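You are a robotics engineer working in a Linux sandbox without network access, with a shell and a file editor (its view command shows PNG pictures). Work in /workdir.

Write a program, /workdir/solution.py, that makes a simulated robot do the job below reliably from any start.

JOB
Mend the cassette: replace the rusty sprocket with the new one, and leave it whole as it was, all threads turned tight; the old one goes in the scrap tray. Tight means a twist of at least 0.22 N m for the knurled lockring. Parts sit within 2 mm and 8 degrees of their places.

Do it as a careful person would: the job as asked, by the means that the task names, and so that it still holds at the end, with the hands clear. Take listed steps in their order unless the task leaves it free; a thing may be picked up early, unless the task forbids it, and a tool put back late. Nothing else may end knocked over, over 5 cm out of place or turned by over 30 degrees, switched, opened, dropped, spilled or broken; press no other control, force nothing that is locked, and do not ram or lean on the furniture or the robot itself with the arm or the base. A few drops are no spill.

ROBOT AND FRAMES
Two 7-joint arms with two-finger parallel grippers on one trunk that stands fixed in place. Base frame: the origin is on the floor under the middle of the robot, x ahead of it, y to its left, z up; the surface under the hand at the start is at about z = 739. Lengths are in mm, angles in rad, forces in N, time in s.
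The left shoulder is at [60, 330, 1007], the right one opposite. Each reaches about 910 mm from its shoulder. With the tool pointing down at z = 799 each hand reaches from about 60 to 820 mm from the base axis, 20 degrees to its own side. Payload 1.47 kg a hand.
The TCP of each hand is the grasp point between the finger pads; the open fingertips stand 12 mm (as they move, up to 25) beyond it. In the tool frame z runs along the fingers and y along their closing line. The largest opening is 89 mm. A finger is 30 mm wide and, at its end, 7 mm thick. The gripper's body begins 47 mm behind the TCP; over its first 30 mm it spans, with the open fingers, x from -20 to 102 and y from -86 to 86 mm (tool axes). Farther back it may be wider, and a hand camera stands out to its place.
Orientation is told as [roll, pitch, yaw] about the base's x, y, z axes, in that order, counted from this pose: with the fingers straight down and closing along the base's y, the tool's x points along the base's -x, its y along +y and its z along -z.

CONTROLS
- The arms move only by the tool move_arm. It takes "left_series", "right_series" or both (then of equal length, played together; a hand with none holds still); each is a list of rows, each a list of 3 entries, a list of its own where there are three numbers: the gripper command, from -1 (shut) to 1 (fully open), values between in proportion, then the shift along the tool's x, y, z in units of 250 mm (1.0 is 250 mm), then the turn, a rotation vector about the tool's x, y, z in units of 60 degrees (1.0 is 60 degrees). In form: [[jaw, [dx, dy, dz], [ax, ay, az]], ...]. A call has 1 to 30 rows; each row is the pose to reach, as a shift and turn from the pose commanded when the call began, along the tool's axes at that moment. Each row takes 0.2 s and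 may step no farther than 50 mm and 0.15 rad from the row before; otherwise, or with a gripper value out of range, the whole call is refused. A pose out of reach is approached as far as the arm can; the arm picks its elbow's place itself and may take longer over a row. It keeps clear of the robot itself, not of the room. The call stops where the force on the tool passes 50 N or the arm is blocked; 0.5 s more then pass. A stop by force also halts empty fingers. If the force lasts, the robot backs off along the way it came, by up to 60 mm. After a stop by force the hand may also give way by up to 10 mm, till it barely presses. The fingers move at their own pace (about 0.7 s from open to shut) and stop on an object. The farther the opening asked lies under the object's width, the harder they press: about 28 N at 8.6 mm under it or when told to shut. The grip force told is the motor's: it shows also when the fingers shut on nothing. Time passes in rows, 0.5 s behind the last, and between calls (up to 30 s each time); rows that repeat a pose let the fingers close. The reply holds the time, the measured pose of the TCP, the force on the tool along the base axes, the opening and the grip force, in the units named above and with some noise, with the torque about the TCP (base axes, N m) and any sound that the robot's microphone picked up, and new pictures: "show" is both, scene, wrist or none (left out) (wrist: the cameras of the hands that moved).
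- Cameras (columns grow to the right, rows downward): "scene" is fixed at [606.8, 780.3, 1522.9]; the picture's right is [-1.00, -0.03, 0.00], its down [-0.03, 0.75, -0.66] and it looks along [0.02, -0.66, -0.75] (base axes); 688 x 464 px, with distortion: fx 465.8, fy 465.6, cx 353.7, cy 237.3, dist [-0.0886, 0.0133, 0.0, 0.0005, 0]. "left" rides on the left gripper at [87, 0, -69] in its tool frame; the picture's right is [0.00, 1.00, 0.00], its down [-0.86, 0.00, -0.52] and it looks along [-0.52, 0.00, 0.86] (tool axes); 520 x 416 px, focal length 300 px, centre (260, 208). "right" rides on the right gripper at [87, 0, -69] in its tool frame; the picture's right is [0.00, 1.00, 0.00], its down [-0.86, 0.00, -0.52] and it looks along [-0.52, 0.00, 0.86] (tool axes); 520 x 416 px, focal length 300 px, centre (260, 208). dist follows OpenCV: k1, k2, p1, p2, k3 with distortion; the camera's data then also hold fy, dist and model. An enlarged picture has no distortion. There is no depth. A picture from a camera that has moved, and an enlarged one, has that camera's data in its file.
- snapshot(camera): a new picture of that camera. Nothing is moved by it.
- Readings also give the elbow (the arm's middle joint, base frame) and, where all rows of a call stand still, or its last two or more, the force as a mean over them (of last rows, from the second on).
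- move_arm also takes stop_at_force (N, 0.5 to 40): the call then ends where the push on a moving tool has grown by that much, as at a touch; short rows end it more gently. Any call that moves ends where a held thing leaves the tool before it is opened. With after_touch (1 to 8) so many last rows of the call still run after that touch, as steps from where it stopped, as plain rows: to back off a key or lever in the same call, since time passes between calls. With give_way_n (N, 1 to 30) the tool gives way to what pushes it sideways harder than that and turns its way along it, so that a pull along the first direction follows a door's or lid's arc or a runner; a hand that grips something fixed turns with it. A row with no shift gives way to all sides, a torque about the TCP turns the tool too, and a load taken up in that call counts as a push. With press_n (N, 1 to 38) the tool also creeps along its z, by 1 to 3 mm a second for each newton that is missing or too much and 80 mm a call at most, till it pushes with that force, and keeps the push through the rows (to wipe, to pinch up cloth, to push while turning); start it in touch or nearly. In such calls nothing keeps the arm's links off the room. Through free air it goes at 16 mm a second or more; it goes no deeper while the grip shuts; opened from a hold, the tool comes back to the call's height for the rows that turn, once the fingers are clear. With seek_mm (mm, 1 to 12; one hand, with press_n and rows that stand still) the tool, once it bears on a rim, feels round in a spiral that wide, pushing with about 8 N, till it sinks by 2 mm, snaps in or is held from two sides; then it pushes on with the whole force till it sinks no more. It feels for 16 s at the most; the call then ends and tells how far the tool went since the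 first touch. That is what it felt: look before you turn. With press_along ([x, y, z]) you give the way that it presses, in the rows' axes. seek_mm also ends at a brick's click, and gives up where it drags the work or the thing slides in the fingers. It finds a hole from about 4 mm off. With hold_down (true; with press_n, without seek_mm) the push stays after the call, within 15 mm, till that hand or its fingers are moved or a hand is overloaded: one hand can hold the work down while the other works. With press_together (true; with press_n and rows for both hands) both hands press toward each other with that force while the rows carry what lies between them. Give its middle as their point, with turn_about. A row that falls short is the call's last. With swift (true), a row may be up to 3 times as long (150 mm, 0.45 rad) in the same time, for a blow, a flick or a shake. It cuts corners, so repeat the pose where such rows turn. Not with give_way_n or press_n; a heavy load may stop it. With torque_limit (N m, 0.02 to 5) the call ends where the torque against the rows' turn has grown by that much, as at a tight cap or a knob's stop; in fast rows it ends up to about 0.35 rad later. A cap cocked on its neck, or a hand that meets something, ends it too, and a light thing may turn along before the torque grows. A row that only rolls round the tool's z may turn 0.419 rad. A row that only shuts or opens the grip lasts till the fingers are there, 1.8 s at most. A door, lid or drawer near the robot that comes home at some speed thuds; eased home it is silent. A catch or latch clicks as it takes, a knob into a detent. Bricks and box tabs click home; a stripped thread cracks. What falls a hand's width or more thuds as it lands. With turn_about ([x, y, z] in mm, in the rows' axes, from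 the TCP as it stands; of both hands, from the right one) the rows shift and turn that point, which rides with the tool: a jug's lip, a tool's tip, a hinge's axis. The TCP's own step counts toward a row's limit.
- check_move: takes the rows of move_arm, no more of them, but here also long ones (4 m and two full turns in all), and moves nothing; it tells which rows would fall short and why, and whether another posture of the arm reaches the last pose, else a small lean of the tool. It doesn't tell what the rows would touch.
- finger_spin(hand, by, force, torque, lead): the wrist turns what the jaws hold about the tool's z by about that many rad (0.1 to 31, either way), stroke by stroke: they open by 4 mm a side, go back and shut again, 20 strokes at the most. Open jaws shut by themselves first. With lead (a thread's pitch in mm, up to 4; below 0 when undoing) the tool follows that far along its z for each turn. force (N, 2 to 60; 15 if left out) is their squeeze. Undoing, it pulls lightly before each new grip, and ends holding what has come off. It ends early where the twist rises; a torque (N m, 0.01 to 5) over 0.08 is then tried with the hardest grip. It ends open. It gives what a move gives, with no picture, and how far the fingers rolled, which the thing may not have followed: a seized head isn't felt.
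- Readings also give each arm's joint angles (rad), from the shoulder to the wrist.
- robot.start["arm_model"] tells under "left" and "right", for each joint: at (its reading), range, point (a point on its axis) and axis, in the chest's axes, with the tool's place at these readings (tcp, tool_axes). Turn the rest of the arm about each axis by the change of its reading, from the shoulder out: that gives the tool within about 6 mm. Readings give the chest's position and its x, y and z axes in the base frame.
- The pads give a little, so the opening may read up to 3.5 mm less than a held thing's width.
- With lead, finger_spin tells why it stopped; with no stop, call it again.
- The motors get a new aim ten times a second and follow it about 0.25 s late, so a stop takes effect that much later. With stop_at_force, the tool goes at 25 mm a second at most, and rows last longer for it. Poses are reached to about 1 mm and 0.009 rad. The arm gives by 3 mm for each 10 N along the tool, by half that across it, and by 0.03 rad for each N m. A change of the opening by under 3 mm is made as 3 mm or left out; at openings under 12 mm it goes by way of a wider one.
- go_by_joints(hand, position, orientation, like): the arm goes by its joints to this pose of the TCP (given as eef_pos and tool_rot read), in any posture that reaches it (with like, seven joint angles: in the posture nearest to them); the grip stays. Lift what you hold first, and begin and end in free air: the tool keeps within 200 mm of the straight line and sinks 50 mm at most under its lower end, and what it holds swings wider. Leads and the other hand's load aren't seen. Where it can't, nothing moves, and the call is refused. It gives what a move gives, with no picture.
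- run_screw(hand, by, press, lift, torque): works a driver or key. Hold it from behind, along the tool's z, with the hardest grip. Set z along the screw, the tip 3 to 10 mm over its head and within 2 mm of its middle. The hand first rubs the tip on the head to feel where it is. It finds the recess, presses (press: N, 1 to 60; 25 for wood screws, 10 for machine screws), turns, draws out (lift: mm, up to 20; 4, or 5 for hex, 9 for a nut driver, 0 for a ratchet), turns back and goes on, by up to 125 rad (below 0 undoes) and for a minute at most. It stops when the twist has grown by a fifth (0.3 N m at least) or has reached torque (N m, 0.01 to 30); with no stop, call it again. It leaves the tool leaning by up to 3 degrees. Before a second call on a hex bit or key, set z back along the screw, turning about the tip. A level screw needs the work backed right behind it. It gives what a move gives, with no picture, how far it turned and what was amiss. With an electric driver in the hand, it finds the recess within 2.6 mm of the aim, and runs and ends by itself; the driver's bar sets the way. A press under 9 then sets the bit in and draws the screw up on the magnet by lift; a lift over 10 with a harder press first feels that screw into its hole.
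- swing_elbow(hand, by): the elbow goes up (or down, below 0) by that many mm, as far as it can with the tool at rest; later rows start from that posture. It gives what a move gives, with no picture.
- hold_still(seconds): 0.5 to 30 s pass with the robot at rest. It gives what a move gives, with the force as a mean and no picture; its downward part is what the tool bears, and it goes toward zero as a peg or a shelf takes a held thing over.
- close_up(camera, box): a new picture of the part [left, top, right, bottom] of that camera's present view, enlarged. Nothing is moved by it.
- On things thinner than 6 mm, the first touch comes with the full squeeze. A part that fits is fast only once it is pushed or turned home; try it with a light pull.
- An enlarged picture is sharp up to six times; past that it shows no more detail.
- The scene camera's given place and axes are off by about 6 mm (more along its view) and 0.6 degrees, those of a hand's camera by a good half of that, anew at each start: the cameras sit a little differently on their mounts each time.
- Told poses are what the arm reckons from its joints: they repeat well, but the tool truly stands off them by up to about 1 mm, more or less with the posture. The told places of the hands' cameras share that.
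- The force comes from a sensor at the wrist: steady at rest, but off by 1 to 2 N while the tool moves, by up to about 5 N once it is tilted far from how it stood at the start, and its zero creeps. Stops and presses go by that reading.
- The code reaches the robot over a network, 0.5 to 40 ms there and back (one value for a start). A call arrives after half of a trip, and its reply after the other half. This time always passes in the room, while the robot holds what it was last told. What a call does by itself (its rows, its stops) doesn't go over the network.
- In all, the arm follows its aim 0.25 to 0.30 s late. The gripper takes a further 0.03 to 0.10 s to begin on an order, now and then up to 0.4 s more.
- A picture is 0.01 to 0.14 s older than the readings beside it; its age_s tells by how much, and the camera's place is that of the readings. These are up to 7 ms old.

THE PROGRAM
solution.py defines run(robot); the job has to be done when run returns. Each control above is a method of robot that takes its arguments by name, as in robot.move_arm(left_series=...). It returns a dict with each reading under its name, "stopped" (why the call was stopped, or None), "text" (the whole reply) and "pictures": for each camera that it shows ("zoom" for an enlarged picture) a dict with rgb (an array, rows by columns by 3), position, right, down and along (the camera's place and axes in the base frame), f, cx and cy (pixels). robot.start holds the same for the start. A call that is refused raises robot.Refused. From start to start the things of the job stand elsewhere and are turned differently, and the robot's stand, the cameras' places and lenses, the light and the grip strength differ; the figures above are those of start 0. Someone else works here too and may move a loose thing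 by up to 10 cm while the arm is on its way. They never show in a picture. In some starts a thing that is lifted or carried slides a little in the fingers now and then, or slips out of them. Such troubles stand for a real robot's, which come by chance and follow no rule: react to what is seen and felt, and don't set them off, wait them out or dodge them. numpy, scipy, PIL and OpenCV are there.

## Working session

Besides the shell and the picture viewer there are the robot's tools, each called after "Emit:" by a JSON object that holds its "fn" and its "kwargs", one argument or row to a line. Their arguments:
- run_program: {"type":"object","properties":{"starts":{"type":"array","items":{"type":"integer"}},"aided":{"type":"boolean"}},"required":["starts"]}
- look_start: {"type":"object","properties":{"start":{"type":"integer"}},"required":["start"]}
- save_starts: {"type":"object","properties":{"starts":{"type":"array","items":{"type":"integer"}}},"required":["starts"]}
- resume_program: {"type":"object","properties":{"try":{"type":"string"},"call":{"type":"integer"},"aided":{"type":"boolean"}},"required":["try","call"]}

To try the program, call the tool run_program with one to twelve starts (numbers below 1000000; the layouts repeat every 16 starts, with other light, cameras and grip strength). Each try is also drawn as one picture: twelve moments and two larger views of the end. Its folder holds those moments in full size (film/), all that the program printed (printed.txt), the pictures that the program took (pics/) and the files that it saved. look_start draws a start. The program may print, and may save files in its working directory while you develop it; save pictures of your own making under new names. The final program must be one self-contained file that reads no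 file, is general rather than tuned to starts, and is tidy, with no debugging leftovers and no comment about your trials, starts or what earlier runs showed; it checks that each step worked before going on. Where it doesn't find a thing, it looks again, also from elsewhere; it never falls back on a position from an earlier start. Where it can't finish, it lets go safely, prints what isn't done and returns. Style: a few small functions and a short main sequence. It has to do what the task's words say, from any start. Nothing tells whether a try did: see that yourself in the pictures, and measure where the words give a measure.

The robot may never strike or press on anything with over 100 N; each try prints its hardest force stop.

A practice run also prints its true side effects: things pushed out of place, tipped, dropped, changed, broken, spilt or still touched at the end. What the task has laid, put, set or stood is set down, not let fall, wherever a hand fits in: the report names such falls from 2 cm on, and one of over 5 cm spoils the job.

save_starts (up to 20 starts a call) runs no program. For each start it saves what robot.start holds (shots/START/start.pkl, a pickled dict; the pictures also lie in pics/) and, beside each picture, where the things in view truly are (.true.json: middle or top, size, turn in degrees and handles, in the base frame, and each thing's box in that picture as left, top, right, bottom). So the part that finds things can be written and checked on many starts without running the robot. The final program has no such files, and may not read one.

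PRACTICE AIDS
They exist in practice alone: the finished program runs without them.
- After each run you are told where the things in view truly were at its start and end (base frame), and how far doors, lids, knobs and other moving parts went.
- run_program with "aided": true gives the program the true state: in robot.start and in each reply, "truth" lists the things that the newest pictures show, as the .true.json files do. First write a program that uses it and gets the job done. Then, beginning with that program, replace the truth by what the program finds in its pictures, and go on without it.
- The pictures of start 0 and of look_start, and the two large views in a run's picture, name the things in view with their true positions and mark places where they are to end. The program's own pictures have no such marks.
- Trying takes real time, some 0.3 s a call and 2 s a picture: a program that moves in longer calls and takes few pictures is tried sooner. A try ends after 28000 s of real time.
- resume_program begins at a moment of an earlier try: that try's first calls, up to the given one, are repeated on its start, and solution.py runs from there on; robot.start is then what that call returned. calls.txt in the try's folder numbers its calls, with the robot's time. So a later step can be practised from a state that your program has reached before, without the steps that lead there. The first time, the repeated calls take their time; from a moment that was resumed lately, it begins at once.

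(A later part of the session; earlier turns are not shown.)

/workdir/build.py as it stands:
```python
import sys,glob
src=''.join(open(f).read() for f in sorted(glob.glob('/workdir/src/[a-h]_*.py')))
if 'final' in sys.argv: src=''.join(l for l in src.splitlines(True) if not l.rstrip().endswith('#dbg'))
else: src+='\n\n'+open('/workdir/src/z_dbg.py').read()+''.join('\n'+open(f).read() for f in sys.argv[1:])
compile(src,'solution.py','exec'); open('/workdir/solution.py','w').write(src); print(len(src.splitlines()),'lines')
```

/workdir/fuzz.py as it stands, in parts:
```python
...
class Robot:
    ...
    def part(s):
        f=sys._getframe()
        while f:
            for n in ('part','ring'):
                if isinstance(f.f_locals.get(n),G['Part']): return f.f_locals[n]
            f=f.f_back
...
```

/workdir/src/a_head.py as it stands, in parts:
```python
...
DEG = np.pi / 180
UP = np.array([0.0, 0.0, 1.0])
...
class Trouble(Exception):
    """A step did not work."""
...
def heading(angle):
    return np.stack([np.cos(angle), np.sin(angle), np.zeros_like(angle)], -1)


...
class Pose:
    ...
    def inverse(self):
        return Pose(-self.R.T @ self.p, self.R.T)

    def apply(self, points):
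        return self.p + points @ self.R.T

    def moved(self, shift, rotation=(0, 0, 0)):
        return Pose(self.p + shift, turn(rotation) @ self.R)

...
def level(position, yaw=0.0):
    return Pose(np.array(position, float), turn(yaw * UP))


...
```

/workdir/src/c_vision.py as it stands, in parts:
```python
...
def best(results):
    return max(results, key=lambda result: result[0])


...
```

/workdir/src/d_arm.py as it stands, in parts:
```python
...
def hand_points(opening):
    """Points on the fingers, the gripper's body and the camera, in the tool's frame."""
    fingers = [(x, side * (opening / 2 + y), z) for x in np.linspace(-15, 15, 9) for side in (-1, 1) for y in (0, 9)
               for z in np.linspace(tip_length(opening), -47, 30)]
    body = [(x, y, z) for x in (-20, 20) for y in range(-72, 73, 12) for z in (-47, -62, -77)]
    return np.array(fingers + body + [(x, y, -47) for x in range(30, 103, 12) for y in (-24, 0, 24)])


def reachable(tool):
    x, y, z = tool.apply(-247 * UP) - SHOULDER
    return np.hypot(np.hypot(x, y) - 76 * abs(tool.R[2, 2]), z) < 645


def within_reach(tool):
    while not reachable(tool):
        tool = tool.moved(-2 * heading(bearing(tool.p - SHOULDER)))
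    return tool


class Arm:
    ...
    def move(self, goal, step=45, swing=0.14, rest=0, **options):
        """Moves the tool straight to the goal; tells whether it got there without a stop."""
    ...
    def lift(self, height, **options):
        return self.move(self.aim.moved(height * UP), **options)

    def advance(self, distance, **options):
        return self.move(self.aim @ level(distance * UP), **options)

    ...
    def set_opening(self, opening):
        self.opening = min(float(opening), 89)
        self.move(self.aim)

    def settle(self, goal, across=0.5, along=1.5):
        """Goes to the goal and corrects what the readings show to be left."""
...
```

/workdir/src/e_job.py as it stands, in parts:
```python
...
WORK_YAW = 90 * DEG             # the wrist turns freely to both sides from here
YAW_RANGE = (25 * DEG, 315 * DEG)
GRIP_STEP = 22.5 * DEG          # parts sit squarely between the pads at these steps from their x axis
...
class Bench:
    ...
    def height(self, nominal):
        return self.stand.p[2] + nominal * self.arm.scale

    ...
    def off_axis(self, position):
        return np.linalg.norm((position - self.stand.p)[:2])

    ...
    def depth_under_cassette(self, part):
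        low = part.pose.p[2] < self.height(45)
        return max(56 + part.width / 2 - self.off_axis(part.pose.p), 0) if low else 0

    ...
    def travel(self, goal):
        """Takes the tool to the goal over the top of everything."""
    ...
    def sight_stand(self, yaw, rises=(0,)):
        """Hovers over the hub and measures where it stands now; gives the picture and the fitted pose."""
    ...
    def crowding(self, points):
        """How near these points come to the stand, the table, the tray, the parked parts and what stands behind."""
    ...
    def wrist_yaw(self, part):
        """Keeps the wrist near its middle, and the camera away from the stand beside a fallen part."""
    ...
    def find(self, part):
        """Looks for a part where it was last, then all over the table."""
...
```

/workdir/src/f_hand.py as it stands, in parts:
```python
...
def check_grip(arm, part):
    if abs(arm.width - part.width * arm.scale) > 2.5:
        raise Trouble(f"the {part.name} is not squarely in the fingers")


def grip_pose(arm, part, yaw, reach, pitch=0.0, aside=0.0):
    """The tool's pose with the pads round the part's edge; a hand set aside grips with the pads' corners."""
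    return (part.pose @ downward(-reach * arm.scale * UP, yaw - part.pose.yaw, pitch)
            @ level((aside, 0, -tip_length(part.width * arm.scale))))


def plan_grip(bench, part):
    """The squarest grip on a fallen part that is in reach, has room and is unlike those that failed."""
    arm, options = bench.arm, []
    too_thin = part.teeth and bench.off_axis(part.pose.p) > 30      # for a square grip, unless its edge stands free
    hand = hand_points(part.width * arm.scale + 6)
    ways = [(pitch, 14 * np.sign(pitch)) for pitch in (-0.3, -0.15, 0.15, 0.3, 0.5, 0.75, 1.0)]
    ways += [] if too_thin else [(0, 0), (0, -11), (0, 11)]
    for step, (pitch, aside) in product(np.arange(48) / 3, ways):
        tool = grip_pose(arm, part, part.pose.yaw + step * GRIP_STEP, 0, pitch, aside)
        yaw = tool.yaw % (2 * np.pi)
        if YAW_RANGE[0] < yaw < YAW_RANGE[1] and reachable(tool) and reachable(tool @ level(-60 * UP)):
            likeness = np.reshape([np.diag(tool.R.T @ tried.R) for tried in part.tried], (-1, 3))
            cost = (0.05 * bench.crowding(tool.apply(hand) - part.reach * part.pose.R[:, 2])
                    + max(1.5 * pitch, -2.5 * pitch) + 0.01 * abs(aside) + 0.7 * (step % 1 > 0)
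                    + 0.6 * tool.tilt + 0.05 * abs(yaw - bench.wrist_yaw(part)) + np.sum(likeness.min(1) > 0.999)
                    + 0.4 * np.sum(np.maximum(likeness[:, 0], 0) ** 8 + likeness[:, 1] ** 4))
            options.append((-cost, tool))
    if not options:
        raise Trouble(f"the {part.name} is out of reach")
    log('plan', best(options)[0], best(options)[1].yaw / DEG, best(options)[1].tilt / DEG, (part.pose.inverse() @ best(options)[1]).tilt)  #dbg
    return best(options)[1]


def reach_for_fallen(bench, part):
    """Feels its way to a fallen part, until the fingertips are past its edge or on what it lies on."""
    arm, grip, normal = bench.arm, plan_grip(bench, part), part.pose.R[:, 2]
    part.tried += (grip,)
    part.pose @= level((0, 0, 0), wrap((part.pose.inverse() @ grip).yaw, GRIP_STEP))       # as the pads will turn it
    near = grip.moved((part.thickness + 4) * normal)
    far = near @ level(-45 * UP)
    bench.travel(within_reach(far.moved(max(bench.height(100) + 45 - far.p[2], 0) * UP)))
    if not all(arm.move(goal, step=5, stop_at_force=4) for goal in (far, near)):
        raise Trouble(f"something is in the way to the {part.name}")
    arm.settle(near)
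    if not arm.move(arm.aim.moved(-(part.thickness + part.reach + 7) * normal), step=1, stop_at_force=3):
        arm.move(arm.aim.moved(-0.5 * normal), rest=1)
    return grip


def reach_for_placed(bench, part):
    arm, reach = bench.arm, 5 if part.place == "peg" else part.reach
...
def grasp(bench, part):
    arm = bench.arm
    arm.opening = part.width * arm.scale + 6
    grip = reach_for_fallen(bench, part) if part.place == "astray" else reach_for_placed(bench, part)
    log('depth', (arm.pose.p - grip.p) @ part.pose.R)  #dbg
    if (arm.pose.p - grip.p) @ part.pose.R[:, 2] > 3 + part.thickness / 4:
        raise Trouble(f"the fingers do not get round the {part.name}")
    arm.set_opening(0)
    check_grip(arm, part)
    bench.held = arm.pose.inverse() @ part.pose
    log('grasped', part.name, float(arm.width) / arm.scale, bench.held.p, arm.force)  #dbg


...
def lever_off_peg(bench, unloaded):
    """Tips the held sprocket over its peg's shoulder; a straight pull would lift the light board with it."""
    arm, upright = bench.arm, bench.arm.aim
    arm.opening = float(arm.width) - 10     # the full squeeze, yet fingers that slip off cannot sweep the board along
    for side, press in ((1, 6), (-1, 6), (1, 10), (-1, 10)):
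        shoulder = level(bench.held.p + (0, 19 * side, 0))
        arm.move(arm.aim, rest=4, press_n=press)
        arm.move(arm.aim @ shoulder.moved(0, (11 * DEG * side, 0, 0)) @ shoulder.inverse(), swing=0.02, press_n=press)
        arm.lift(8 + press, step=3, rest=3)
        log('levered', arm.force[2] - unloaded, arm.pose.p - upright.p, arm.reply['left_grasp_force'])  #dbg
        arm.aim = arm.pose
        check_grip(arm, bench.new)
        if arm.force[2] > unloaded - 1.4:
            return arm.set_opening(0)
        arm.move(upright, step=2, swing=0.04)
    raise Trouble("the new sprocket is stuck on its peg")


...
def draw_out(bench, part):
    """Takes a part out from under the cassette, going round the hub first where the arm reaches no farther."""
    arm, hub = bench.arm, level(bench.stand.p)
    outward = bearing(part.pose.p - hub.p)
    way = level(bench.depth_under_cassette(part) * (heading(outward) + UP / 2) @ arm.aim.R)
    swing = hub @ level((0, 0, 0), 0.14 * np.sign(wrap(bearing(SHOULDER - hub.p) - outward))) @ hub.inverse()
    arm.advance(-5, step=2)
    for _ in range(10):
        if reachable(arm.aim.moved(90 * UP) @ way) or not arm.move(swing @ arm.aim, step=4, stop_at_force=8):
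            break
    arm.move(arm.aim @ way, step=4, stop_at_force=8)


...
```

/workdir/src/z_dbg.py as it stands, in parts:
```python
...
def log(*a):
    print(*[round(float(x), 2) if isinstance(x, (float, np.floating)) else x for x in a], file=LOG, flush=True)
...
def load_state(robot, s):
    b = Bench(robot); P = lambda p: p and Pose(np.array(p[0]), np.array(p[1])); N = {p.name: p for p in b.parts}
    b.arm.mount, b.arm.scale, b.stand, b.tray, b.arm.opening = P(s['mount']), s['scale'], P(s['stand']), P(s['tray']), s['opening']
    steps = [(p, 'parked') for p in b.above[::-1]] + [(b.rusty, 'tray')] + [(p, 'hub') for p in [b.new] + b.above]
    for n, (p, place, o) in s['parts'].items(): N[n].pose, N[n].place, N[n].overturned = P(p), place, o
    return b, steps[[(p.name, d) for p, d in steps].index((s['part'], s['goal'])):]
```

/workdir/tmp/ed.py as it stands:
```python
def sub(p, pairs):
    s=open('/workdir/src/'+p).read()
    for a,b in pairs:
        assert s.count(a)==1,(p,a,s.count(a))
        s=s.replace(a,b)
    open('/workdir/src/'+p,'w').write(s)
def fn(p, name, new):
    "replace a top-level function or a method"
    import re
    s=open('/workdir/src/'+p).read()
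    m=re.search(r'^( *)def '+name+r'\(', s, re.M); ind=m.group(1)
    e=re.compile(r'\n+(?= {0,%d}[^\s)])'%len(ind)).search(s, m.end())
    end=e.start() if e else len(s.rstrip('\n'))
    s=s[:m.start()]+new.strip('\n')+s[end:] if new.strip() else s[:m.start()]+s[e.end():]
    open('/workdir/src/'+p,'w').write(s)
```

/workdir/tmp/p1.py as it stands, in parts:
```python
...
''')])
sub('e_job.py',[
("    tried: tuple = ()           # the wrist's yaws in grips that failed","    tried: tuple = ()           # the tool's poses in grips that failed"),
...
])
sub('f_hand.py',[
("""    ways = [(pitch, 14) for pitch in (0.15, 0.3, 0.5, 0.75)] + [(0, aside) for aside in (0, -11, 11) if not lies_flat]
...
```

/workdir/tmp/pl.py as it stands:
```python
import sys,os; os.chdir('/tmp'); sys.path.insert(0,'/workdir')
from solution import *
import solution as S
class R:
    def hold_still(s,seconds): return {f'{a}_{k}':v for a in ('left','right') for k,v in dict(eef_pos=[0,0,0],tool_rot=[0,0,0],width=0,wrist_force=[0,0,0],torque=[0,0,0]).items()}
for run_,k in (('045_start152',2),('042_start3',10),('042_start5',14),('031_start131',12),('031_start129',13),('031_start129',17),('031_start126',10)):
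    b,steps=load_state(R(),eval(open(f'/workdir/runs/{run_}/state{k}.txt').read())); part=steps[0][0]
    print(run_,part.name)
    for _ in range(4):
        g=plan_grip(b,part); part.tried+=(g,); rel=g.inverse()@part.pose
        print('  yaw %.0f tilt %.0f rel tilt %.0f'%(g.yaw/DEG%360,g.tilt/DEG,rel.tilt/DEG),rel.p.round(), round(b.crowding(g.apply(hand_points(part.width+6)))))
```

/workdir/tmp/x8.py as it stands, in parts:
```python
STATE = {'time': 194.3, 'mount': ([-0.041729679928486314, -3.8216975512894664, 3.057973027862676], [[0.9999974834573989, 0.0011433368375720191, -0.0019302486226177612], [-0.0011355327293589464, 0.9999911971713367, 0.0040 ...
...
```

```bash
cd /workdir && awk '/^plan/{p=1} /^STATE/{p=0} p||/^sight/||/^STATE/' runs/049_start152/log.txt | cut -c1-200 | sed 's/\[ *[0-9.-]* *[0-9.-]* *[0-9.-]* *\] {/{/' | head -80
```

```text
STATE 1 12 tooth sprocket astray -> parked t=285.0
sight 12 tooth sprocket 0.74 [757.64 114.25 746.81] [-1.36  0.25 -1.49] 3.69 0.13 -0.04 True [0.74 0.62]
plan -6.33 168.69 8.59 0.15
      t=301.8 [760.5 113.8 872.4] yaw=168.8 w=54.8 [-0.8 -0.3  0.4] Tz=0.01 [0.4 1.  0. ]  
      t=304.6 [760.6 114.  822.1] yaw=168.8 w=54.8 [-0.5 -0.2  0.3] Tz=0.01 {'stop_at_force': 4} 
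      t=307.2 [767.4 113.4 777.3] yaw=168.8 w=54.8 [-0.4 -0.4  0.4] Tz=0.01 {'stop_at_force': 4} 
      t=308.3 [767.3 113.2 777.5] yaw=168.8 w=54.8 [-0.6 -0.3  0. ] Tz=0.01 [0.4 1.1 0. ]  
      t=309.3 [768.  112.3 776.8] yaw=168.8 w=54.8 [-0.6 -0.2  0.1] Tz=0.01 [0.4 1.1 0. ]  
      t=311.3 [767.8 112.2 772. ] yaw=168.8 w=54.8 [-0.8 -0.4  0.6] Tz=0.01 {'stop_at_force': 3} stopped in row 7 : F
      t=312.3 [767.8 112.2 772. ] yaw=168.8 w=54.8 [-0.8 -0.4  0.5] Tz=0.01 [0.4 1.1 0. ]  
depth [ 0.09 -0.01  0.65]
      t=314.4 [769.5 106.1 775.4] yaw=168.7 w=0.0 [ 9.8 -8.8  1.5] Tz=0.13 [0.4 1.1 0. ]  
MISHAP 12 tooth sprocket the 12 tooth sprocket is not squarely in the fingers
STATE 2 12 tooth sprocket astray -> parked t=314.4
sight 12 tooth sprocket 0.83 [757.27 126.33 747.1 ] [-0.37 12.08  0.29] -167.19 0.25 -0.01 True [0.72 0.83]
sight 12 tooth sprocket 0.84 [757.15 126.16 746.86] [-0.12 -0.17 -0.24] -167.18 0.14 -0.01 True [0.74 0.84]
plan -6.42 -174.68 8.59 0.15
      t=353.3 [760.3 126.9 871.9] yaw=-174.6 w=54.8 [-0.5 -0.3 -0.1] Tz=0.0 [0.4 1.  0.3]  
      t=356.0 [760.7 126.9 820.9] yaw=-174.6 w=54.8 [-0.3 -0.3  0.1] Tz=0.0 {'stop_at_force': 4} 
      t=357.4 [761.9 126.8 815.9] yaw=-174.6 w=54.8 [-0.4  0.   1.5] Tz=0.0 {'stop_at_force': 4} stopped in row 4 : F
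MISHAP 12 tooth sprocket something is in the way to the 12 tooth sprocket
STATE 3 12 tooth sprocket astray -> parked t=357.4
sight 12 tooth sprocket 0.84 [757.29 126.13 747.13] [ 0.14 -0.03  0.27] -167.18 0.28 0.0 True [0.74 0.84]
plan -7.8 -174.68 8.59 0.15
      t=382.2 [760.5 125.9 873. ] yaw=-174.8 w=54.8 [-0.8  0.   0.3] Tz=0.0 [0.4 1.  0.4]  
      t=385.0 [760.8 126.6 821.8] yaw=-174.8 w=54.8 [-0.7 -0.3  0.2] Tz=0.01 {'stop_at_force': 4} 
      t=386.3 [763.1 126.6 815.9] yaw=-174.8 w=54.8 [-0.1  0.4  2.2] Tz=-0.02 {'stop_at_force': 4} stopped in row 4 : F
MISHAP 12 tooth sprocket something is in the way to the 12 tooth sprocket
STATE 4 12 tooth sprocket astray -> parked t=386.3
sight 12 tooth sprocket 0.84 [757.1  126.1  747.15] [-0.19 -0.03  0.03] -167.14 0.17 -0.0 True [0.74 0.84]
plan -8.74 -167.14 8.59 0.15
      t=410.9 [760.5 126.3 873. ] yaw=-167.1 w=54.8 [-0.2 -0.2  0.1] Tz=0.0 [0.4 1.  0.5]  
      t=413.7 [760.9 126.6 821.8] yaw=-167.1 w=54.8 [-0.5 -0.2  0. ] Tz=0.0 {'stop_at_force': 4} 
      t=414.8 [761.6 126.2 820.7] yaw=-167.1 w=54.8 [ 0.2 -0.1  1.5] Tz=-0.02 {'stop_at_force': 4} stopped in row 3 : F
MISHAP 12 tooth sprocket something is in the way to the 12 tooth sprocket
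STATE 5 12 tooth sprocket astray -> parked t=414.8
sight 12 tooth sprocket 0.84 [757.17 126.02 747.07] [ 0.08 -0.07 -0.08] -167.18 0.24 -0.01 True [0.74 0.84]
plan -10.4 177.82 8.59 0.15
      t=439.0 [760.2 125.5 872.6] yaw=178.0 w=54.8 [-0.6 -0.1 -0.1] Tz=0.0 [0.3 0.9 0.3]  
      t=441.8 [761.3 125.1 821.3] yaw=178.0 w=54.8 [-0.7 -0.5  0.6] Tz=0.01 {'stop_at_force': 4} 
      t=444.4 [768.1 125.2 777. ] yaw=178.0 w=54.8 [-0.6 -0.3  0.3] Tz=0.01 {'stop_at_force': 4} 
      t=445.5 [768.2 125.1 777.3] yaw=178.0 w=54.8 [-0.6 -0.3  0.4] Tz=0.01 [0.3 1.1 0.3]  
      t=446.5 [767.9 125.7 777.2] yaw=177.6 w=54.8 [-0.5 -0.7  0.5] Tz=0.02 [0.3 1.1 0.3]  
      t=448.7 [767.9 126.  772.1] yaw=177.6 w=54.8 [-0.7 -0.1  0.8] Tz=0.0 {'stop_at_force': 3} stopped in row 8 : F
      t=449.7 [767.9 126.  772.2] yaw=177.6 w=54.8 [-0.8 -0.3  0.6] Tz=0.0 [0.3 1.1 0.3]  
depth [-0.4  -0.25  0.59]
      t=450.9 [771.5 129.4 776.2] yaw=177.5 w=0.0 [7.8 1.4 2.9] Tz=-0.06 [0.3 1.1 0.3]  
MISHAP 12 tooth sprocket the 12 tooth sprocket is not squarely in the fingers
STATE 6 12 tooth sprocket astray -> parked t=450.9
sight 12 tooth sprocket 0.84 [756.3  140.7  746.97] [-0.87 14.68 -0.11] -165.2 0.21 -0.02 True [0.74 0.84]
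sight 12 tooth sprocket 0.82 [756.44 140.23 746.88] [ 0.14 -0.47 -0.08] -165.23 0.2 -0.07 True [0.73 0.82]
plan -7.39 -157.73 8.59 0.15
      t=492.3 [759.  141.5 872.3] yaw=-157.6 w=54.8 [-0.6 -0.2  0.5] Tz=0.0 [0.3 1.  0.7]  
      t=495.1 [759.3 141.4 821.4] yaw=-157.6 w=54.8 [-0.9 -0.3  0.1] Tz=0.0 {'stop_at_force': 4} 
      t=496.4 [760.4 141.8 815.3] yaw=-157.6 w=55.2 [-0.2  0.2  2.1] Tz=-0.02 {'stop_at_force': 4} stopped in row 4 : F
MISHAP 12 tooth sprocket something is in the way to the 12 tooth sprocket
STATE 7 12 tooth sprocket astray -> parked t=496.4
sight 12 tooth sprocket 0.82 [756.6  140.61 747.  ] [0.16 0.39 0.12] -165.25 0.24 -0.06 True [0.73 0.82]
plan -8.66 -142.75 8.59 0.15
      t=523.3 [760.3 143.5 872.2] yaw=-142.7 w=54.8 [-0.4 -0.2  0.2] Tz=0.0 [0.3 1.  0.9]  
      t=526.1 [760.3 143.2 821.1] yaw=-142.8 w=54.8 [-0.4  0.2  0.2] Tz=-0.01 {'stop_at_force': 4} 
      t=527.1 [760.8 142.7 820.8] yaw=-142.8 w=55.2 [-1.1 -0.1  1.4] Tz=0.01 {'stop_at_force': 4} stopped in row 3 : F
MISHAP 12 tooth sprocket something is in the way to the 12 tooth sprocket
STATE 8 12 tooth sprocket astray -> parked t=527.1
sight 12 tooth sprocket 0.82 [756.11 140.59 746.9 ] [-0.49 -0.02 -0.11] -165.2 0.12 -0.08 True [0.73 0.82]
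plan -9.86 -157.7 8.59 0.15
      t=555.2 [759.4 141.3 872.1] yaw=-157.8 w=54.8 [-0.4  0.4  0.1] Tz=-0.01 [0.3 1.  0.7]  
      t=558.0 [759.5 141.6 820.6] yaw=-157.7 w=54.8 [-0.5 -0.4  0.4] Tz=0.0 {'stop_at_force': 4} 
      t=559.3 [760.2 141.8 815.7] yaw=-157.8 w=55.2 [-0.7  0.3  1.2] Tz=-0.02 {'stop_at_force': 4} stopped in row 4 : F
MISHAP 12 tooth sprocket something is in the way to the 12 tooth sprocket
STATE 9 12 tooth sprocket astray -> parked t=559.3
sight 12 tooth sprocket 0.82 [756.34 140.36 746.92] [ 0.23 -0.23  0.02] -165.17 0.05 -0.06 True [0.73 0.82]
plan -10.75 -150.17 8.59 0.15
      t=585.7 [758.9 142.2 872. ] yaw=-149.9 w=54.8 [-0.4 -0.3  0.1] Tz=0.0 [0.3 1.  0.8]  
      t=588.5 [759.5 142.  821.1] yaw=-149.9 w=54.8 [-0.1 -0.1  0.3] Tz=0.0 {'stop_at_force': 4} 
      t=589.7 [760.7 143.2 815.6] yaw=-149.9 w=54.8 [-0.1 -0.3  2.1] Tz=0.0 {'stop_at_force': 4} stopped in row 4 : F
MISHAP 12 tooth sprocket something is in the way to the 12 tooth sprocket
STATE 10 12 tooth sprocket astray -> parked t=589.7
sight 12 tooth sprocket 0.81 [756.28 140.49 746.96] [-0.06  0.13  0.04] -165.22 0.16 -0.08 True [0.73 0.81]
plan -12.12 -142.72 8.59 0.15
```

```bash
cd /workdir && echo "STATE = $(cat runs/043_start152/state1.txt)" > tmp/x8.py && cat >> tmp/x8.py <<'E'
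def run(robot):
    b, steps = load_state(robot, STATE); part = steps[0][0]; arm = b.arm
    for press in (1.2, 0, 2.2, 1.2, 0, 2.2, 1.2, 0, 2.2):
        arm.opening = 89
        b.sight_stand(WORK_YAW)
        b.find(part); part.tried = ()
        arm.opening = part.width * arm.scale + 6
        try:
            grip = reach_for_fallen(b, part)
            if press: arm.lift(-press, rest=1)
            log('PRESS', press, b.off_axis(part.pose.p), arm.force)
            arm.set_opening(part.width * arm.scale - 10)
            log('CLOSED', arm.width, arm.force, arm.torque)
            arm.lift(8, step=2, rest=3)
            log('LIFTED', arm.width, arm.force)
            arm.lift(-5, step=2, rest=1)
        except Trouble as t:
            log('T', t)
        arm.set_opening(62)
        arm.advance(-60, step=10)
        arm.lift(40)
    b.find(part)
    raise SystemExit('harness')
E
python3 build.py tmp/x8.py
```

```text
1344 lines
```

Emit:
{"fn": "resume_program", "kwargs": {
  "try": "043_start152",
  "call": 153,
  "aided": true
}}

```text
start 152: the program crashed; ended at 671 s after 182 calls; force stops 0; side effects: none; picture: runs/050_start152/film.png
truly, at the start (base frame, mm): riveted sprocket cluster middle [709.0, 121.0, 798.0], turned -78.0 degrees; sixteen tooth sprocket middle [709.0, 121.0, 806.0], turned -78.0 degrees; new sprocket middle [604.0, 437.0, 750.0], turned -28.0 degrees; thirteen tooth sprocket middle [709.0, 121.0, 816.0], turned -78.0 degrees; twelve tooth sprocket middle [709.0, 121.0, 820.0], turned -78.0 degrees; knurled lockring middle [709.0, 121.0, 824.0], turned -125.0 degrees; rusty sprocket middle [709.0, 121.0, 811.0], turned -78.0 degrees; scrap top [754.0, -95.0, 735.0], turned -49.0 degrees; sprocket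 board middle [664.0, 362.0, 742.0], turned -78.0 degrees
truly, at the end (base frame, mm): riveted sprocket cluster middle [709.0, 121.0, 798.0], turned -78.0 degrees; sixteen tooth sprocket middle [709.0, 121.0, 806.0], turned -78.0 degrees; new sprocket middle [604.0, 437.0, 750.0], turned -28.0 degrees; thirteen tooth sprocket middle [709.0, 121.0, 815.0], turned -78.0 degrees; spacer ring middle [709.0, 121.0, 818.0], turned -78.0 degrees; twelve tooth sprocket middle [757.0, 109.0, 749.0], turned -174.0 degrees; knurled lockring middle [549.0, 92.0, 736.0], turned -135.0 degrees; rusty sprocket middle [709.0, 121.0, 811.0], turned -78.0 degrees; scrap top [754.0, -95.0, 735.0], turned -49.0 degrees; cassette stand middle [709.0, 121.0, 777.0], turned -78.0 degrees; scrap tray middle [754.0, -95.0, 745.0], turned -49.0 degrees; cassette leaflet middle [995.0, 149.0, 864.0], turned -84.0 degrees; sprocket board middle [664.0, 362.0, 742.0], turned -78.0 degrees
harness
```

```bash
cd /workdir && grep -E "^(sight|plan|PRESS|CLOSED|LIFTED|T |stand)" runs/050_start152/log.txt | cut -c1-220
```

```text
stand 0.59 0.58 [708.67 120.79 731.23] -78.48
sight 12 tooth sprocket 0.74 [757.78 114.26 746.83] [-1.22  0.26 -1.47] 3.73 0.21 -0.03 True [0.74 0.63]
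plan -6.34 168.73 8.59 0.15
PRESS 1.2 49.55 [-1.1  0.1  3.3]
CLOSED 39.6 [ 0.1 -0.2  6.1] [ 0.03 -0.07  0.01]
LIFTED 39.2 [ 1.  -1.  -1.5]
stand 0.58 0.57 [708.71 120.65 731.24] -78.69
sight 12 tooth sprocket 0.84 [758.27 115.94 746.71] [ 0.49  1.68 -0.11] -174.85 0.32 -0.02 True [0.74 0.84]
plan -6.22 177.65 8.59 0.15
PRESS 0 49.79 [ 0.3 -0.9  2.2]
CLOSED 39.2 [ 0.  -0.2  6.1] [0.1  0.01 0.01]
LIFTED 39.2 [ 2.3  0.2 -2. ]
stand 0.51 0.56 [708.37 120.59 731.23] -77.4
sight 12 tooth sprocket 0.84 [757.65 116.92 746.79] [-0.62  0.97  0.08] -175.6 0.37 -0.02 True [0.74 0.84]
plan -5.74 176.9 8.59 0.15
PRESS 2.2 49.41 [-1.7  0.   4.8]
CLOSED 39.6 [ 0.7 -0.1  7. ] [0.01 0.   0.  ]
LIFTED 39.6 [ 1.1 -0.1 -1.1]
stand 0.56 0.57 [708.72 120.6  731.23] -78.07
sight 12 tooth sprocket 0.84 [757.6  113.45 746.83] [-0.04 -3.47  0.04] -177.02 0.18 0.01 True [0.73 0.84]
plan -6.4 167.98 8.59 0.15
PRESS 1.2 49.41 [-1.5  0.4  3. ]
CLOSED 38.8 [ 0.3 -0.3  6. ] [ 0.04 -0.04 -0.02]
LIFTED 38.8 [-0.2 -0.8 -1.4]
stand 0.59 0.58 [708.64 120.73 731.23] -78.26
sight 12 tooth sprocket 0.83 [757.71 111.76 746.93] [ 0.11 -1.69  0.09] -176.1 0.29 -0.05 True [0.73 0.83]
plan -5.18 168.9 8.59 0.15
PRESS 0 49.88 [-0.3 -0.1  0.8]
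CLOSED 38.8 [0.3 0.9 4.8] [ 0.08  0.   -0.01]
LIFTED 38.8 [-0.1 -0.7 -1.3]
stand 0.57 0.57 [708.76 120.83 731.23] -78.27
sight 12 tooth sprocket 0.83 [757.1  109.65 746.84] [-0.61 -2.11 -0.08] -174.14 0.27 -0.05 True [0.74 0.83]
plan -5.45 163.36 8.59 0.15
PRESS 2.2 49.62 [-2.1  0.7  3.8]
CLOSED 49.2 [-1.3 -1.   4.6] [-0.06  0.04 -0.01]
LIFTED 49.2 [-0.6 -0.7 -0.7]
stand 0.58 0.57 [708.74 120.82 731.23] -78.28
sight 12 tooth sprocket 0.83 [756.91 109.7  747.04] [-0.19  0.05  0.2 ] -173.98 0.28 -0.05 True [0.73 0.83]
plan -5.22 163.52 8.59 0.15
PRESS 1.2 49.44 [-1.1  0.1  2.4]
CLOSED 49.2 [-0.2  1.   3.7] [ 0.05 -0.06 -0.01]
LIFTED 49.2 [-0.2 -1.6 -1.7]
stand 0.56 0.57 [708.72 120.89 731.23] -77.89
sight 12 tooth sprocket 0.84 [756.5  109.04 746.97] [-0.41 -0.65 -0.07] -173.98 0.17 -0.05 True [0.73 0.84]
plan -5.12 163.52 8.59 0.15
PRESS 0 49.23 [-0.7 -0.2  0.4]
CLOSED 49.2 [-0.4 -0.8  2.5] [ 0.05 -0.04  0.  ]
LIFTED 49.2 [ 0.  -1.1 -1.3]
stand 0.58 0.57 [708.64 120.87 731.24] -78.02
sight 12 tooth sprocket 0.84 [756.44 108.77 746.99] [-0.06 -0.27  0.02] -174.17 0.09 -0.05 True [0.73 0.84]
plan -5.02 163.33 8.59 0.15
PRESS 2.2 49.31 [ 0.3 -0.5  3.1]
CLOSED 49.2 [-0.4 -0.3  4.6] [ 0.06 -0.02 -0.01]
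LIFTED 49.2 [-0.9 -0.7 -1. ]
sight 12 tooth sprocket 0.84 [756.37 109.04 746.83] [-0.07  0.27 -0.16] -174.28 0.17 -0.03 True [0.73 0.84]
```

```bash
cd /workdir && python3 - <<'E'
import sys; sys.path.insert(0,'tmp')
from ed import *
fn('f_hand.py','plan_grip','''
def possible_grips(bench, part):
    """Each tool pose that could grip a fallen part, and how awkward it is."""
    ways = [(pitch, 14 * np.sign(pitch)) for pitch in (-0.3, -0.15, 0.15, 0.3, 0.5, 0.75, 1.0)]
    if not part.teeth or bench.off_axis(part.pose.p) < 30:      # a sprocket on the ground is too thin for these
        ways += [(0, 0), (0, -11), (0, 11)]
    shifts = (0, -4, 4, -8, 8) if bench.depth_under_cassette(part) else (0,)
    for step, (pitch, aside), shift in product(range(16), ways, shifts):
        tool = grip_pose(bench.arm, part, part.pose.yaw + step * GRIP_STEP, 0, pitch, aside) @ level((0, shift, 0))
        yaw = tool.yaw % (2 * np.pi)
        if YAW_RANGE[0] < yaw < YAW_RANGE[1] and reachable(tool) and reachable(tool @ level(-60 * UP)):
            yield tool, (max(1.5 * pitch, -2.5 * pitch) + 0.01 * abs(aside) + 0.08 * abs(shift)
                         + 0.6 * tool.tilt + 0.05 * abs(yaw - bench.wrist_yaw(part)))


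def plan_grip(bench, part):
    """The squarest grip on a fallen part that has room and is unlike those that failed."""
    hand, options = hand_points(part.width * bench.arm.scale + 6), []
    for tool, cost in possible_grips(bench, part):
        cost += 0.05 * bench.crowding(tool.apply(hand) - part.reach * part.pose.R[:, 2])
        for x, y, z in (np.diag(tool.R.T @ tried.R) for tried in part.tried):
            cost += 0.4 * (max(x, 0) ** 8 + y ** 4 + (min(x, z) > 0.999))
        options.append((-cost, tool))
    if not options:
        raise Trouble(f"the {part.name} is out of reach")
    log('plan', best(options)[0], best(options)[1].yaw / DEG, best(options)[1].tilt / DEG, (part.pose.inverse() @ best(options)[1]).tilt, best(options)[1].inverse().apply(part.pose.p))  #dbg
    return best(options)[1]
''')
fn('f_hand.py','reach_for_fallen','''
def reach_for_fallen(bench, part):
    """Feels its way to a fallen part, until the fingertips are past its edge or on what it lies on."""
    arm, grip, normal = bench.arm, plan_grip(bench, part), part.pose.R[:, 2]
    shift = (grip.p - part.pose.p) @ grip.R[:, 1]       # the pads will push the part along by this much
    part.pose, part.tried = part.pose.moved(shift * grip.R[:, 1]), (*part.tried, grip)
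    arm.opening += 2 * abs(shift)
    near = grip.moved((part.thickness + 4 - abs(shift) / 2) * normal)
    far = near @ level(-50 * UP)
    bench.travel(within_reach(far.moved(max(bench.height(100) + 45 - far.p[2], 0) * UP)))
    if not all(arm.move(goal, step=5, stop_at_force=4) for goal in (far, near)):
        raise Trouble(f"something is in the way to the {part.name}")
    arm.settle(near)
    if not arm.move(arm.aim.moved(-(part.thickness + part.reach + 7) * normal), step=1, stop_at_force=3):
        arm.move(arm.aim.moved(-0.5 * normal), rest=1)
    return grip
''')
sub('f_hand.py',[
('''    arm.set_opening(0)
    check_grip(arm, part)
    bench.held = arm.pose.inverse() @ part.pose
''','''    arm.set_opening(part.width * arm.scale - 12)        # the full squeeze, yet fingers that miss bite nothing else
    check_grip(arm, part)
    arm.opening, bench.held = 0, arm.pose.inverse() @ part.pose
'''),
('''    arm.opening = float(arm.width) - 10     # the full squeeze, yet fingers that slip off cannot sweep the board along
''','''    arm.opening = float(arm.width) - 10     # so that fingers that slip off cannot sweep the board along
'''),
])
E
python3 build.py; time python3 tmp/pl.py; ./mkres 043_start152 1 1
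```

```text
1325 lines
045_start152 12 tooth sprocket
  yaw 161 tilt 9 rel tilt 9 [-14.  -8.  23.] 62
  yaw 184 tilt 9 rel tilt 9 [-14.   4.  23.] 77
  yaw 161 tilt 9 rel tilt 9 [-14.  -8.  23.] 62
  yaw 184 tilt 9 rel tilt 9 [-14.   4.  23.] 77
042_start3 rusty sprocket
  yaw 99 tilt 11 rel tilt 29 [-14.   0.  21.] 80
  yaw 99 tilt 23 rel tilt 43 [-14.   0.  21.] 79
  yaw 99 tilt 11 rel tilt 29 [-14.   0.  21.] 80
  yaw 99 tilt 23 rel tilt 43 [-14.   0.  21.] 79
042_start5 new sprocket
  yaw 290 tilt 25 rel tilt 9 [-14.   0.  21.] 0
  yaw 269 tilt 25 rel tilt 9 [-14.  -0.  21.] 0
  yaw 110 tilt 25 rel tilt 9 [14.  0. 21.] 0
  yaw 89 tilt 25 rel tilt 9 [14.  0. 21.] 0
031_start131 upper spacer
  yaw 135 tilt 57 rel tilt 57 [-14.   0.  24.] 21
  yaw 112 tilt 57 rel tilt 57 [-14.   0.  24.] 23
  yaw 157 tilt 57 rel tilt 57 [-14.   0.  24.] 31
  yaw 315 tilt 0 rel tilt 0 [-11.   4.  24.] 84
031_start129 12 tooth sprocket
  yaw 268 tilt 25 rel tilt 9 [-14.   0.  23.] 0
  yaw 66 tilt 4 rel tilt 17 [-14.   0.  23.] 0
  yaw 88 tilt 25 rel tilt 9 [14.  0. 23.] 0
  yaw 246 tilt 25 rel tilt 9 [-14.  -0.  23.] 0
031_start129 lockring
  yaw 90 tilt 7 rel tilt 0 [ 0.  0. 24.] 12
  yaw 158 tilt 7 rel tilt 0 [ 0.  0. 24.] 22
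  yaw 45 tilt 7 rel tilt 0 [-0. -0. 24.] 0
  yaw 203 tilt 7 rel tilt 0 [-0. -0. 24.] 2
031_start126 13 tooth sprocket
  yaw 93 tilt 0 rel tilt 0 [ 0.  0. 22.] 0
  yaw 26 tilt 0 rel tilt 0 [ 0.  0. 22.] 0
  yaw 161 tilt 0 rel tilt 0 [ 0.  0. 22.] 0
  yaw 228 tilt 0 rel tilt 0 [ 0.  0. 22.] 0
1332 lines
real	0m2.758s
user	0m2.289s
sys	0m0.176s
```

Emit:
{"fn": "resume_program", "kwargs": {
  "try": "043_start152",
  "call": 153,
  "aided": true
}}

```text
start 152: the program crashed; ended at 478 s after 93 calls; force stops 0; side effects: none; picture: runs/051_start152/film.png
truly, at the start (base frame, mm): riveted sprocket cluster middle [709.0, 121.0, 798.0], turned -78.0 degrees; sixteen tooth sprocket middle [709.0, 121.0, 806.0], turned -78.0 degrees; new sprocket middle [604.0, 437.0, 750.0], turned -28.0 degrees; thirteen tooth sprocket middle [709.0, 121.0, 816.0], turned -78.0 degrees; twelve tooth sprocket middle [709.0, 121.0, 820.0], turned -78.0 degrees; knurled lockring middle [709.0, 121.0, 824.0], turned -125.0 degrees; rusty sprocket middle [709.0, 121.0, 811.0], turned -78.0 degrees; scrap top [754.0, -95.0, 735.0], turned -49.0 degrees; sprocket board middle [664.0, 362.0, 742.0], turned -78.0 degrees
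truly, at the end (base frame, mm): riveted sprocket cluster middle [709.0, 121.0, 798.0], turned -78.0 degrees; sixteen tooth sprocket middle [709.0, 121.0, 806.0], turned -78.0 degrees; thirteen tooth sprocket middle [709.0, 121.0, 815.0], turned -78.0 degrees; spacer ring middle [709.0, 121.0, 818.0], turned -78.0 degrees; twelve tooth sprocket middle [549.0, 96.0, 741.0], turned -90.0 degrees; knurled lockring middle [549.0, 92.0, 736.0], turned -135.0 degrees; rusty sprocket middle [709.0, 121.0, 811.0], turned -78.0 degrees; scrap top [754.0, -95.0, 735.0], turned -49.0 degrees; cassette stand middle [709.0, 121.0, 777.0], turned -78.0 degrees; scrap tray middle [754.0, -95.0, 745.0], turned -49.0 degrees; sprocket board middle [664.0, 362.0, 742.0], turned -78.0 degrees; cassette leaflet middle [995.0, 149.0, 864.0], turned -84.0 degrees
Mishap with the 12 tooth sprocket: the part slipped out of the fingers.
12 tooth sprocket parked True
harness
```

```bash
cd /workdir && awk '/^plan/{p=1} /^STATE/{p=0} p||/^sight/||/^STATE/' runs/051_start152/log.txt | cut -c1-200 | sed 's/\[ *[0-9.-]* *[0-9.-]* *[0-9.-]* *\] {/{/' | head -50
```

```text
STATE 1 12 tooth sprocket astray -> parked t=285.0
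sight 12 tooth sprocket 0.74 [757.49 114.32 746.32] [-1.51  0.32 -1.98] 3.69 0.38 -0.04 True [0.74 0.63]
plan -6.01 161.19 8.59 0.15 [-14.    -8.    22.71]
      t=303.9 [756.8 105.9 873. ] yaw=161.1 w=70.8 [-0.5 -0.4  0. ] Tz=0.01 [ 0.4  1.  -0.1]  
      t=306.7 [756.7 106.3 821.8] yaw=161.2 w=70.8 [-0.7 -0.2 -0.1] Tz=0.01 {'stop_at_force': 4} 
      t=309.5 [764.2 104.9 772.2] yaw=161.3 w=70.8 [-0.7 -0.3 -0.1] Tz=0.01 {'stop_at_force': 4} 
      t=310.6 [764.4 104.3 772.9] yaw=161.3 w=70.8 [-0.6 -0.6  0.1] Tz=0.02 [ 0.4  1.1 -0.1]  
      t=311.6 [765.  103.5 772.5] yaw=161.2 w=70.8 [-0.4 -0.3 -0.1] Tz=0.01 [ 0.4  1.1 -0.1]  
      t=313.4 [765.1 103.2 768.4] yaw=161.2 w=70.8 [-0.7 -0.2  0.1] Tz=0.01 {'stop_at_force': 3} stopped in row 6 : F
      t=314.4 [765.1 103.1 768.4] yaw=161.2 w=70.8 [-0.7 -0.4 -0.2] Tz=0.01 [ 0.4  1.1 -0.1]  
depth [-0.28  0.3  -2.46]
      t=315.8 [766.6 103.3 773.1] yaw=161.2 w=49.2 [ 0.8 -0.2  5.5] Tz=0.02 [ 0.4  1.1 -0.1]  
grasped 12 tooth sprocket 51.17 [-16.04   0.46  24.66] [ 0.8 -0.2  5.5]
      t=317.0 [765.7 103.3 773. ] yaw=161.2 w=49.2 [ 4.1 -2.1 -0.3] Tz=0.0 [ 0.4  1.1 -0.1]  
      t=318.1 [767.8 110.4 773.3] yaw=169.2 w=49.2 [ 4.9 -3.3  0. ] Tz=0.08 {'stop_at_force': 8} 
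      t=319.3 [768.4 118.9 773.1] yaw=177.2 w=49.2 [ 2.8 -2.1  0.5] Tz=0.08 {'stop_at_force': 8} 
      t=320.5 [768.  127.8 773.1] yaw=-174.6 w=49.2 [ 3.1 -1.3  0.4] Tz=0.05 {'stop_at_force': 8} 
      t=321.7 [766.7 136.6 773.1] yaw=-166.6 w=49.2 [ 3.2 -0.8  0.4] Tz=0.06 {'stop_at_force': 8} 
      t=322.8 [763.4 144.4 773. ] yaw=-158.9 w=49.2 [2.6 0.  0.8] Tz=0.03 {'stop_at_force': 8} 
      t=324.0 [759.6 152.4 773.1] yaw=-150.5 w=49.2 [3.6 0.2 1. ] Tz=0.06 {'stop_at_force': 8} 
      t=325.2 [754.6 159.8 773.2] yaw=-142.4 w=49.2 [3.4 1.1 1.2] Tz=0.05 {'stop_at_force': 8} 
      t=326.3 [748.4 164.9 773. ] yaw=-134.4 w=49.2 [2.5 1.1 1.7] Tz=0.04 {'stop_at_force': 8} 
      t=328.9 [770.4 187.6 789.3] yaw=-134.6 w=49.2 [-0.4 -0.6  0.6] Tz=0.0 {'stop_at_force': 8} 
      t=332.9 [765.2 183.5 838.3] yaw=-134.6 w=49.2 [-0.7 -0.3  0.2] Tz=-0.01 {'stop_at_force': 10} 
      t=334.4 [765.  183.6 870.2] yaw=-134.6 w=49.2 [-0.5 -0.1  0. ] Tz=-0.01 [0.4 1.  0.9]  
      t=339.2 [439.1   4.4 890.3] yaw=90.2 w=49.2 [-0.2 -0.2  0.2] Tz=-0.01 [ 0.7  0.2 -0.9]  
      t=340.4 [439.1   4.5 890.1] yaw=90.2 w=49.2 [-0.1  0.   0.3] Tz=-0.01 [ 0.7  0.2 -0.9]  
   picture 3
held 12 tooth sprocket 0.81 [-14.37   0.17  24.18] [ 1.67 -0.29 -0.49] [-0.05 -1.07  0.12]
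      t=342.5 [433.3  16.  897.9] yaw=90.2 w=0.8 [-0.3 -1.6 -1. ] Tz=-0.01 [ 0.4  0.1 -2.3]  heard: thud | stopped in row 8 : the held thing left the tool
MISHAP 12 tooth sprocket the part slipped out of the fingers
STATE 2 12 tooth sprocket astray -> parked t=342.5
sight 12 tooth sprocket 0.58 [437.13 -23.81 729.37] [  3.7  -28.01 -10.53] 9.3 0.62 -0.03 True [0.58 0.54]
sight 12 tooth sprocket 0.86 [437.37 -23.64 729.39] [0.25 0.16 0.02] 99.31 0.14 -0.03 True [0.74 0.86]
plan -3.1 99.31 8.59 0.15 [-14.     0.    22.71]
      t=378.0 [437.9 -26.2 872.7] yaw=99.5 w=54.8 [-0.5 -0.3 -0.1] Tz=0.01 [ 0.5  0.2 -0.7]  
      t=381.1 [437.7 -27.3 809.2] yaw=99.5 w=54.8 [-0.6 -0.2 -0.1] Tz=0.01 {'stop_at_force': 4} 
      t=383.7 [439.2 -34.5 760.1] yaw=99.5 w=54.8 [-0.3 -0.4 -0.4] Tz=0.01 {'stop_at_force': 4} 
      t=384.9 [439.  -34.5 760.2] yaw=99.5 w=54.8 [-0.2 -0.3 -0.4] Tz=0.0 [ 0.5  0.5 -0.7]  
      t=385.9 [439.3 -33.6 759.1] yaw=98.9 w=54.8 [-0.7 -0.1  0.1] Tz=0.01 [ 0.5  0.5 -0.7]  
      t=387.8 [439.7 -33.3 754.8] yaw=99.0 w=54.8 [ 0.2 -0.4  0.3] Tz=-0.01 {'stop_at_force': 3} stopped in row 7 : F
      t=388.7 [439.7 -33.3 754.8] yaw=99.0 w=54.8 [ 0.  -0.3  0.1] Tz=0.0 [ 0.5  0.5 -0.7]  
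depth [ 0.54 -0.73  0.86]
      t=389.7 [439.8 -34.3 755.8] yaw=98.9 w=49.2 [-0.7 -0.1  3.6] Tz=0.0 [ 0.5  0.5 -0.7]  
grasped 12 tooth sprocket 51.17 [-14.83   0.74  24.42] [-0.7 -0.1  3.6]
      t=393.7 [438.  -26.4 803.3] yaw=99.0 w=49.2 [-0.4 -0.2 -0.1] Tz=0.01 {'stop_at_force': 10} 
      t=394.6 [437.3 -26.  872.7] yaw=99.0 w=49.2 [-0.2 -0.1 -0.4] Tz=0.0 [ 0.4  0.2 -0.7]  
      t=395.8 [518.7  11.2 891.4] yaw=90.1 w=49.2 [-0.1  0.  -0.3] Tz=0.0 [ 0.4  0.4 -0.9]  
      t=397.0 [519.   12.2 891.5] yaw=90.2 w=49.2 [-0.1  0.3 -0.1] Tz=0.0 [ 0.4  0.4 -0.9]  
   picture 7
```

```bash
cd /workdir && python3 - <<'E'
import sys; sys.path.insert(0,'tmp')
from ed import *
sub('e_job.py',[("max(56 + part.width / 2 - self.off_axis(part.pose.p), 0)","max((62 + part.width / 2) * self.arm.scale - self.off_axis(part.pose.p), 0)")])
sub('f_hand.py',[
("if bench.depth_under_cassette(part) else (0,)","if bench.depth_under_cassette(part) > 18 else (0,)"),
("    arm.advance(-5, step=2)\n","    arm.move(arm.pose.moved(2 * heading(outward) + 3 * UP), step=2)\n"),
])
E
cat tmp/x5.py; python3 build.py; timeout 500 python3 fuzz.py 3 2>/dev/null| tail -3 | cut -c1-300; python3 build.py tmp/x5.py
```

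```text
TRUE = {'lockring': 'lockring', '12': 'twelve', '13': 'thirteen', 'upper': 'spacer', 'lower': 'spacer', 'rusty': 'rusty', 'new': 'new spr'}
def truth(robot, part, cams=('left', 'scene')):
    for cam in cams:
        t = robot.snapshot(camera=cam)['truth']
        t = t if isinstance(t, list) else [x for v in t.values() for x in (v['things'] if isinstance(v, dict) else v)]
        t = [(x['name'], x['centre'], x['yaw'], x['tilt']) for x in t if TRUE[part.name.split()[0]] in x['name']]
        if t: break
    return t
class Over(BaseException): pass
real_run, real_follow, real_state, real_init = run, Arm.follow, save_state, Bench.__init__
def run(robot):
    global save_state
    rng = np.random.default_rng(int(robot.start['pictures']['left']['rgb'].sum()) + SEED); B = []; since = [0]
    def init(self, robot): real_init(self, robot); B.append(self)
    def follow(arm, steps, **options):
        length = np.linalg.norm(steps[-1][0])
        if (B and B[0].held and arm.side == 'left' and arm.holding and not options and length > 25 and arm.pose.tilt < 1
                and arm.reply['time'] < 1000 and rng.random() < RATE * (len(steps) + 3) / 8):
            k = int(rng.integers(len(steps))); steps = (steps + [steps[-1]])[:k + 2]; jaw = (arm.width + 8) / 44.5 - 1
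            arm.read(robot.move_arm(left_series=[[-1 if i < k else float(jaw), list(s / 250), list(r / (60 * DEG))] for i, (s, r) in enumerate(steps)]))
            arm.aim = arm.pose; arm.opening = float(arm.width); since[0] = arm.reply['time']
            log('DROP', B[0].stand.inverse().apply(arm.pose.p).round())
            raise Trouble('dropped')
        return real_follow(arm, steps, **options)
    def save_state(bench, part, goal):
        real_state(bench, part, goal)
        if part.place == 'astray':
            bench.arm.pause(1.5)
            t = truth(robot, part, ['scene']) or truth(robot, part, ['left'])
            log('TRUTH', [(k[1:], bench.stand.inverse().apply(np.array(k[1])).round()) for k in t])
            if bench.arm.reply['time'] > since[0] + 300 > 300: raise Over
        if bench.arm.reply['time'] > 1400: raise Over
    Bench.__init__, Arm.follow = init, follow
    try: real_run(robot)
    except Over: print('over')
    raise SystemExit('harness')
SEED, RATE = 2, 0.09
1325 lines
Mishap with the lockring: the lo
3 Stopped: the lockring does not get to its place. / Not done; out of place: rusty sprocket, new sprocket, lockring.
not run: [(418, 'self.aim.p[2] = self.pose.p[2] - self.fo'), (446, 'except self.robot.Refused as refusal:'), (447, 'print("No change of posture:", refusal)'), (451, 'return self.opening == 0 and self.width '), (457, 'return self.move(self.aim @ level(distan'), (461, 'shares = np.linspace(0, 0.5, int
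1363 lines
```

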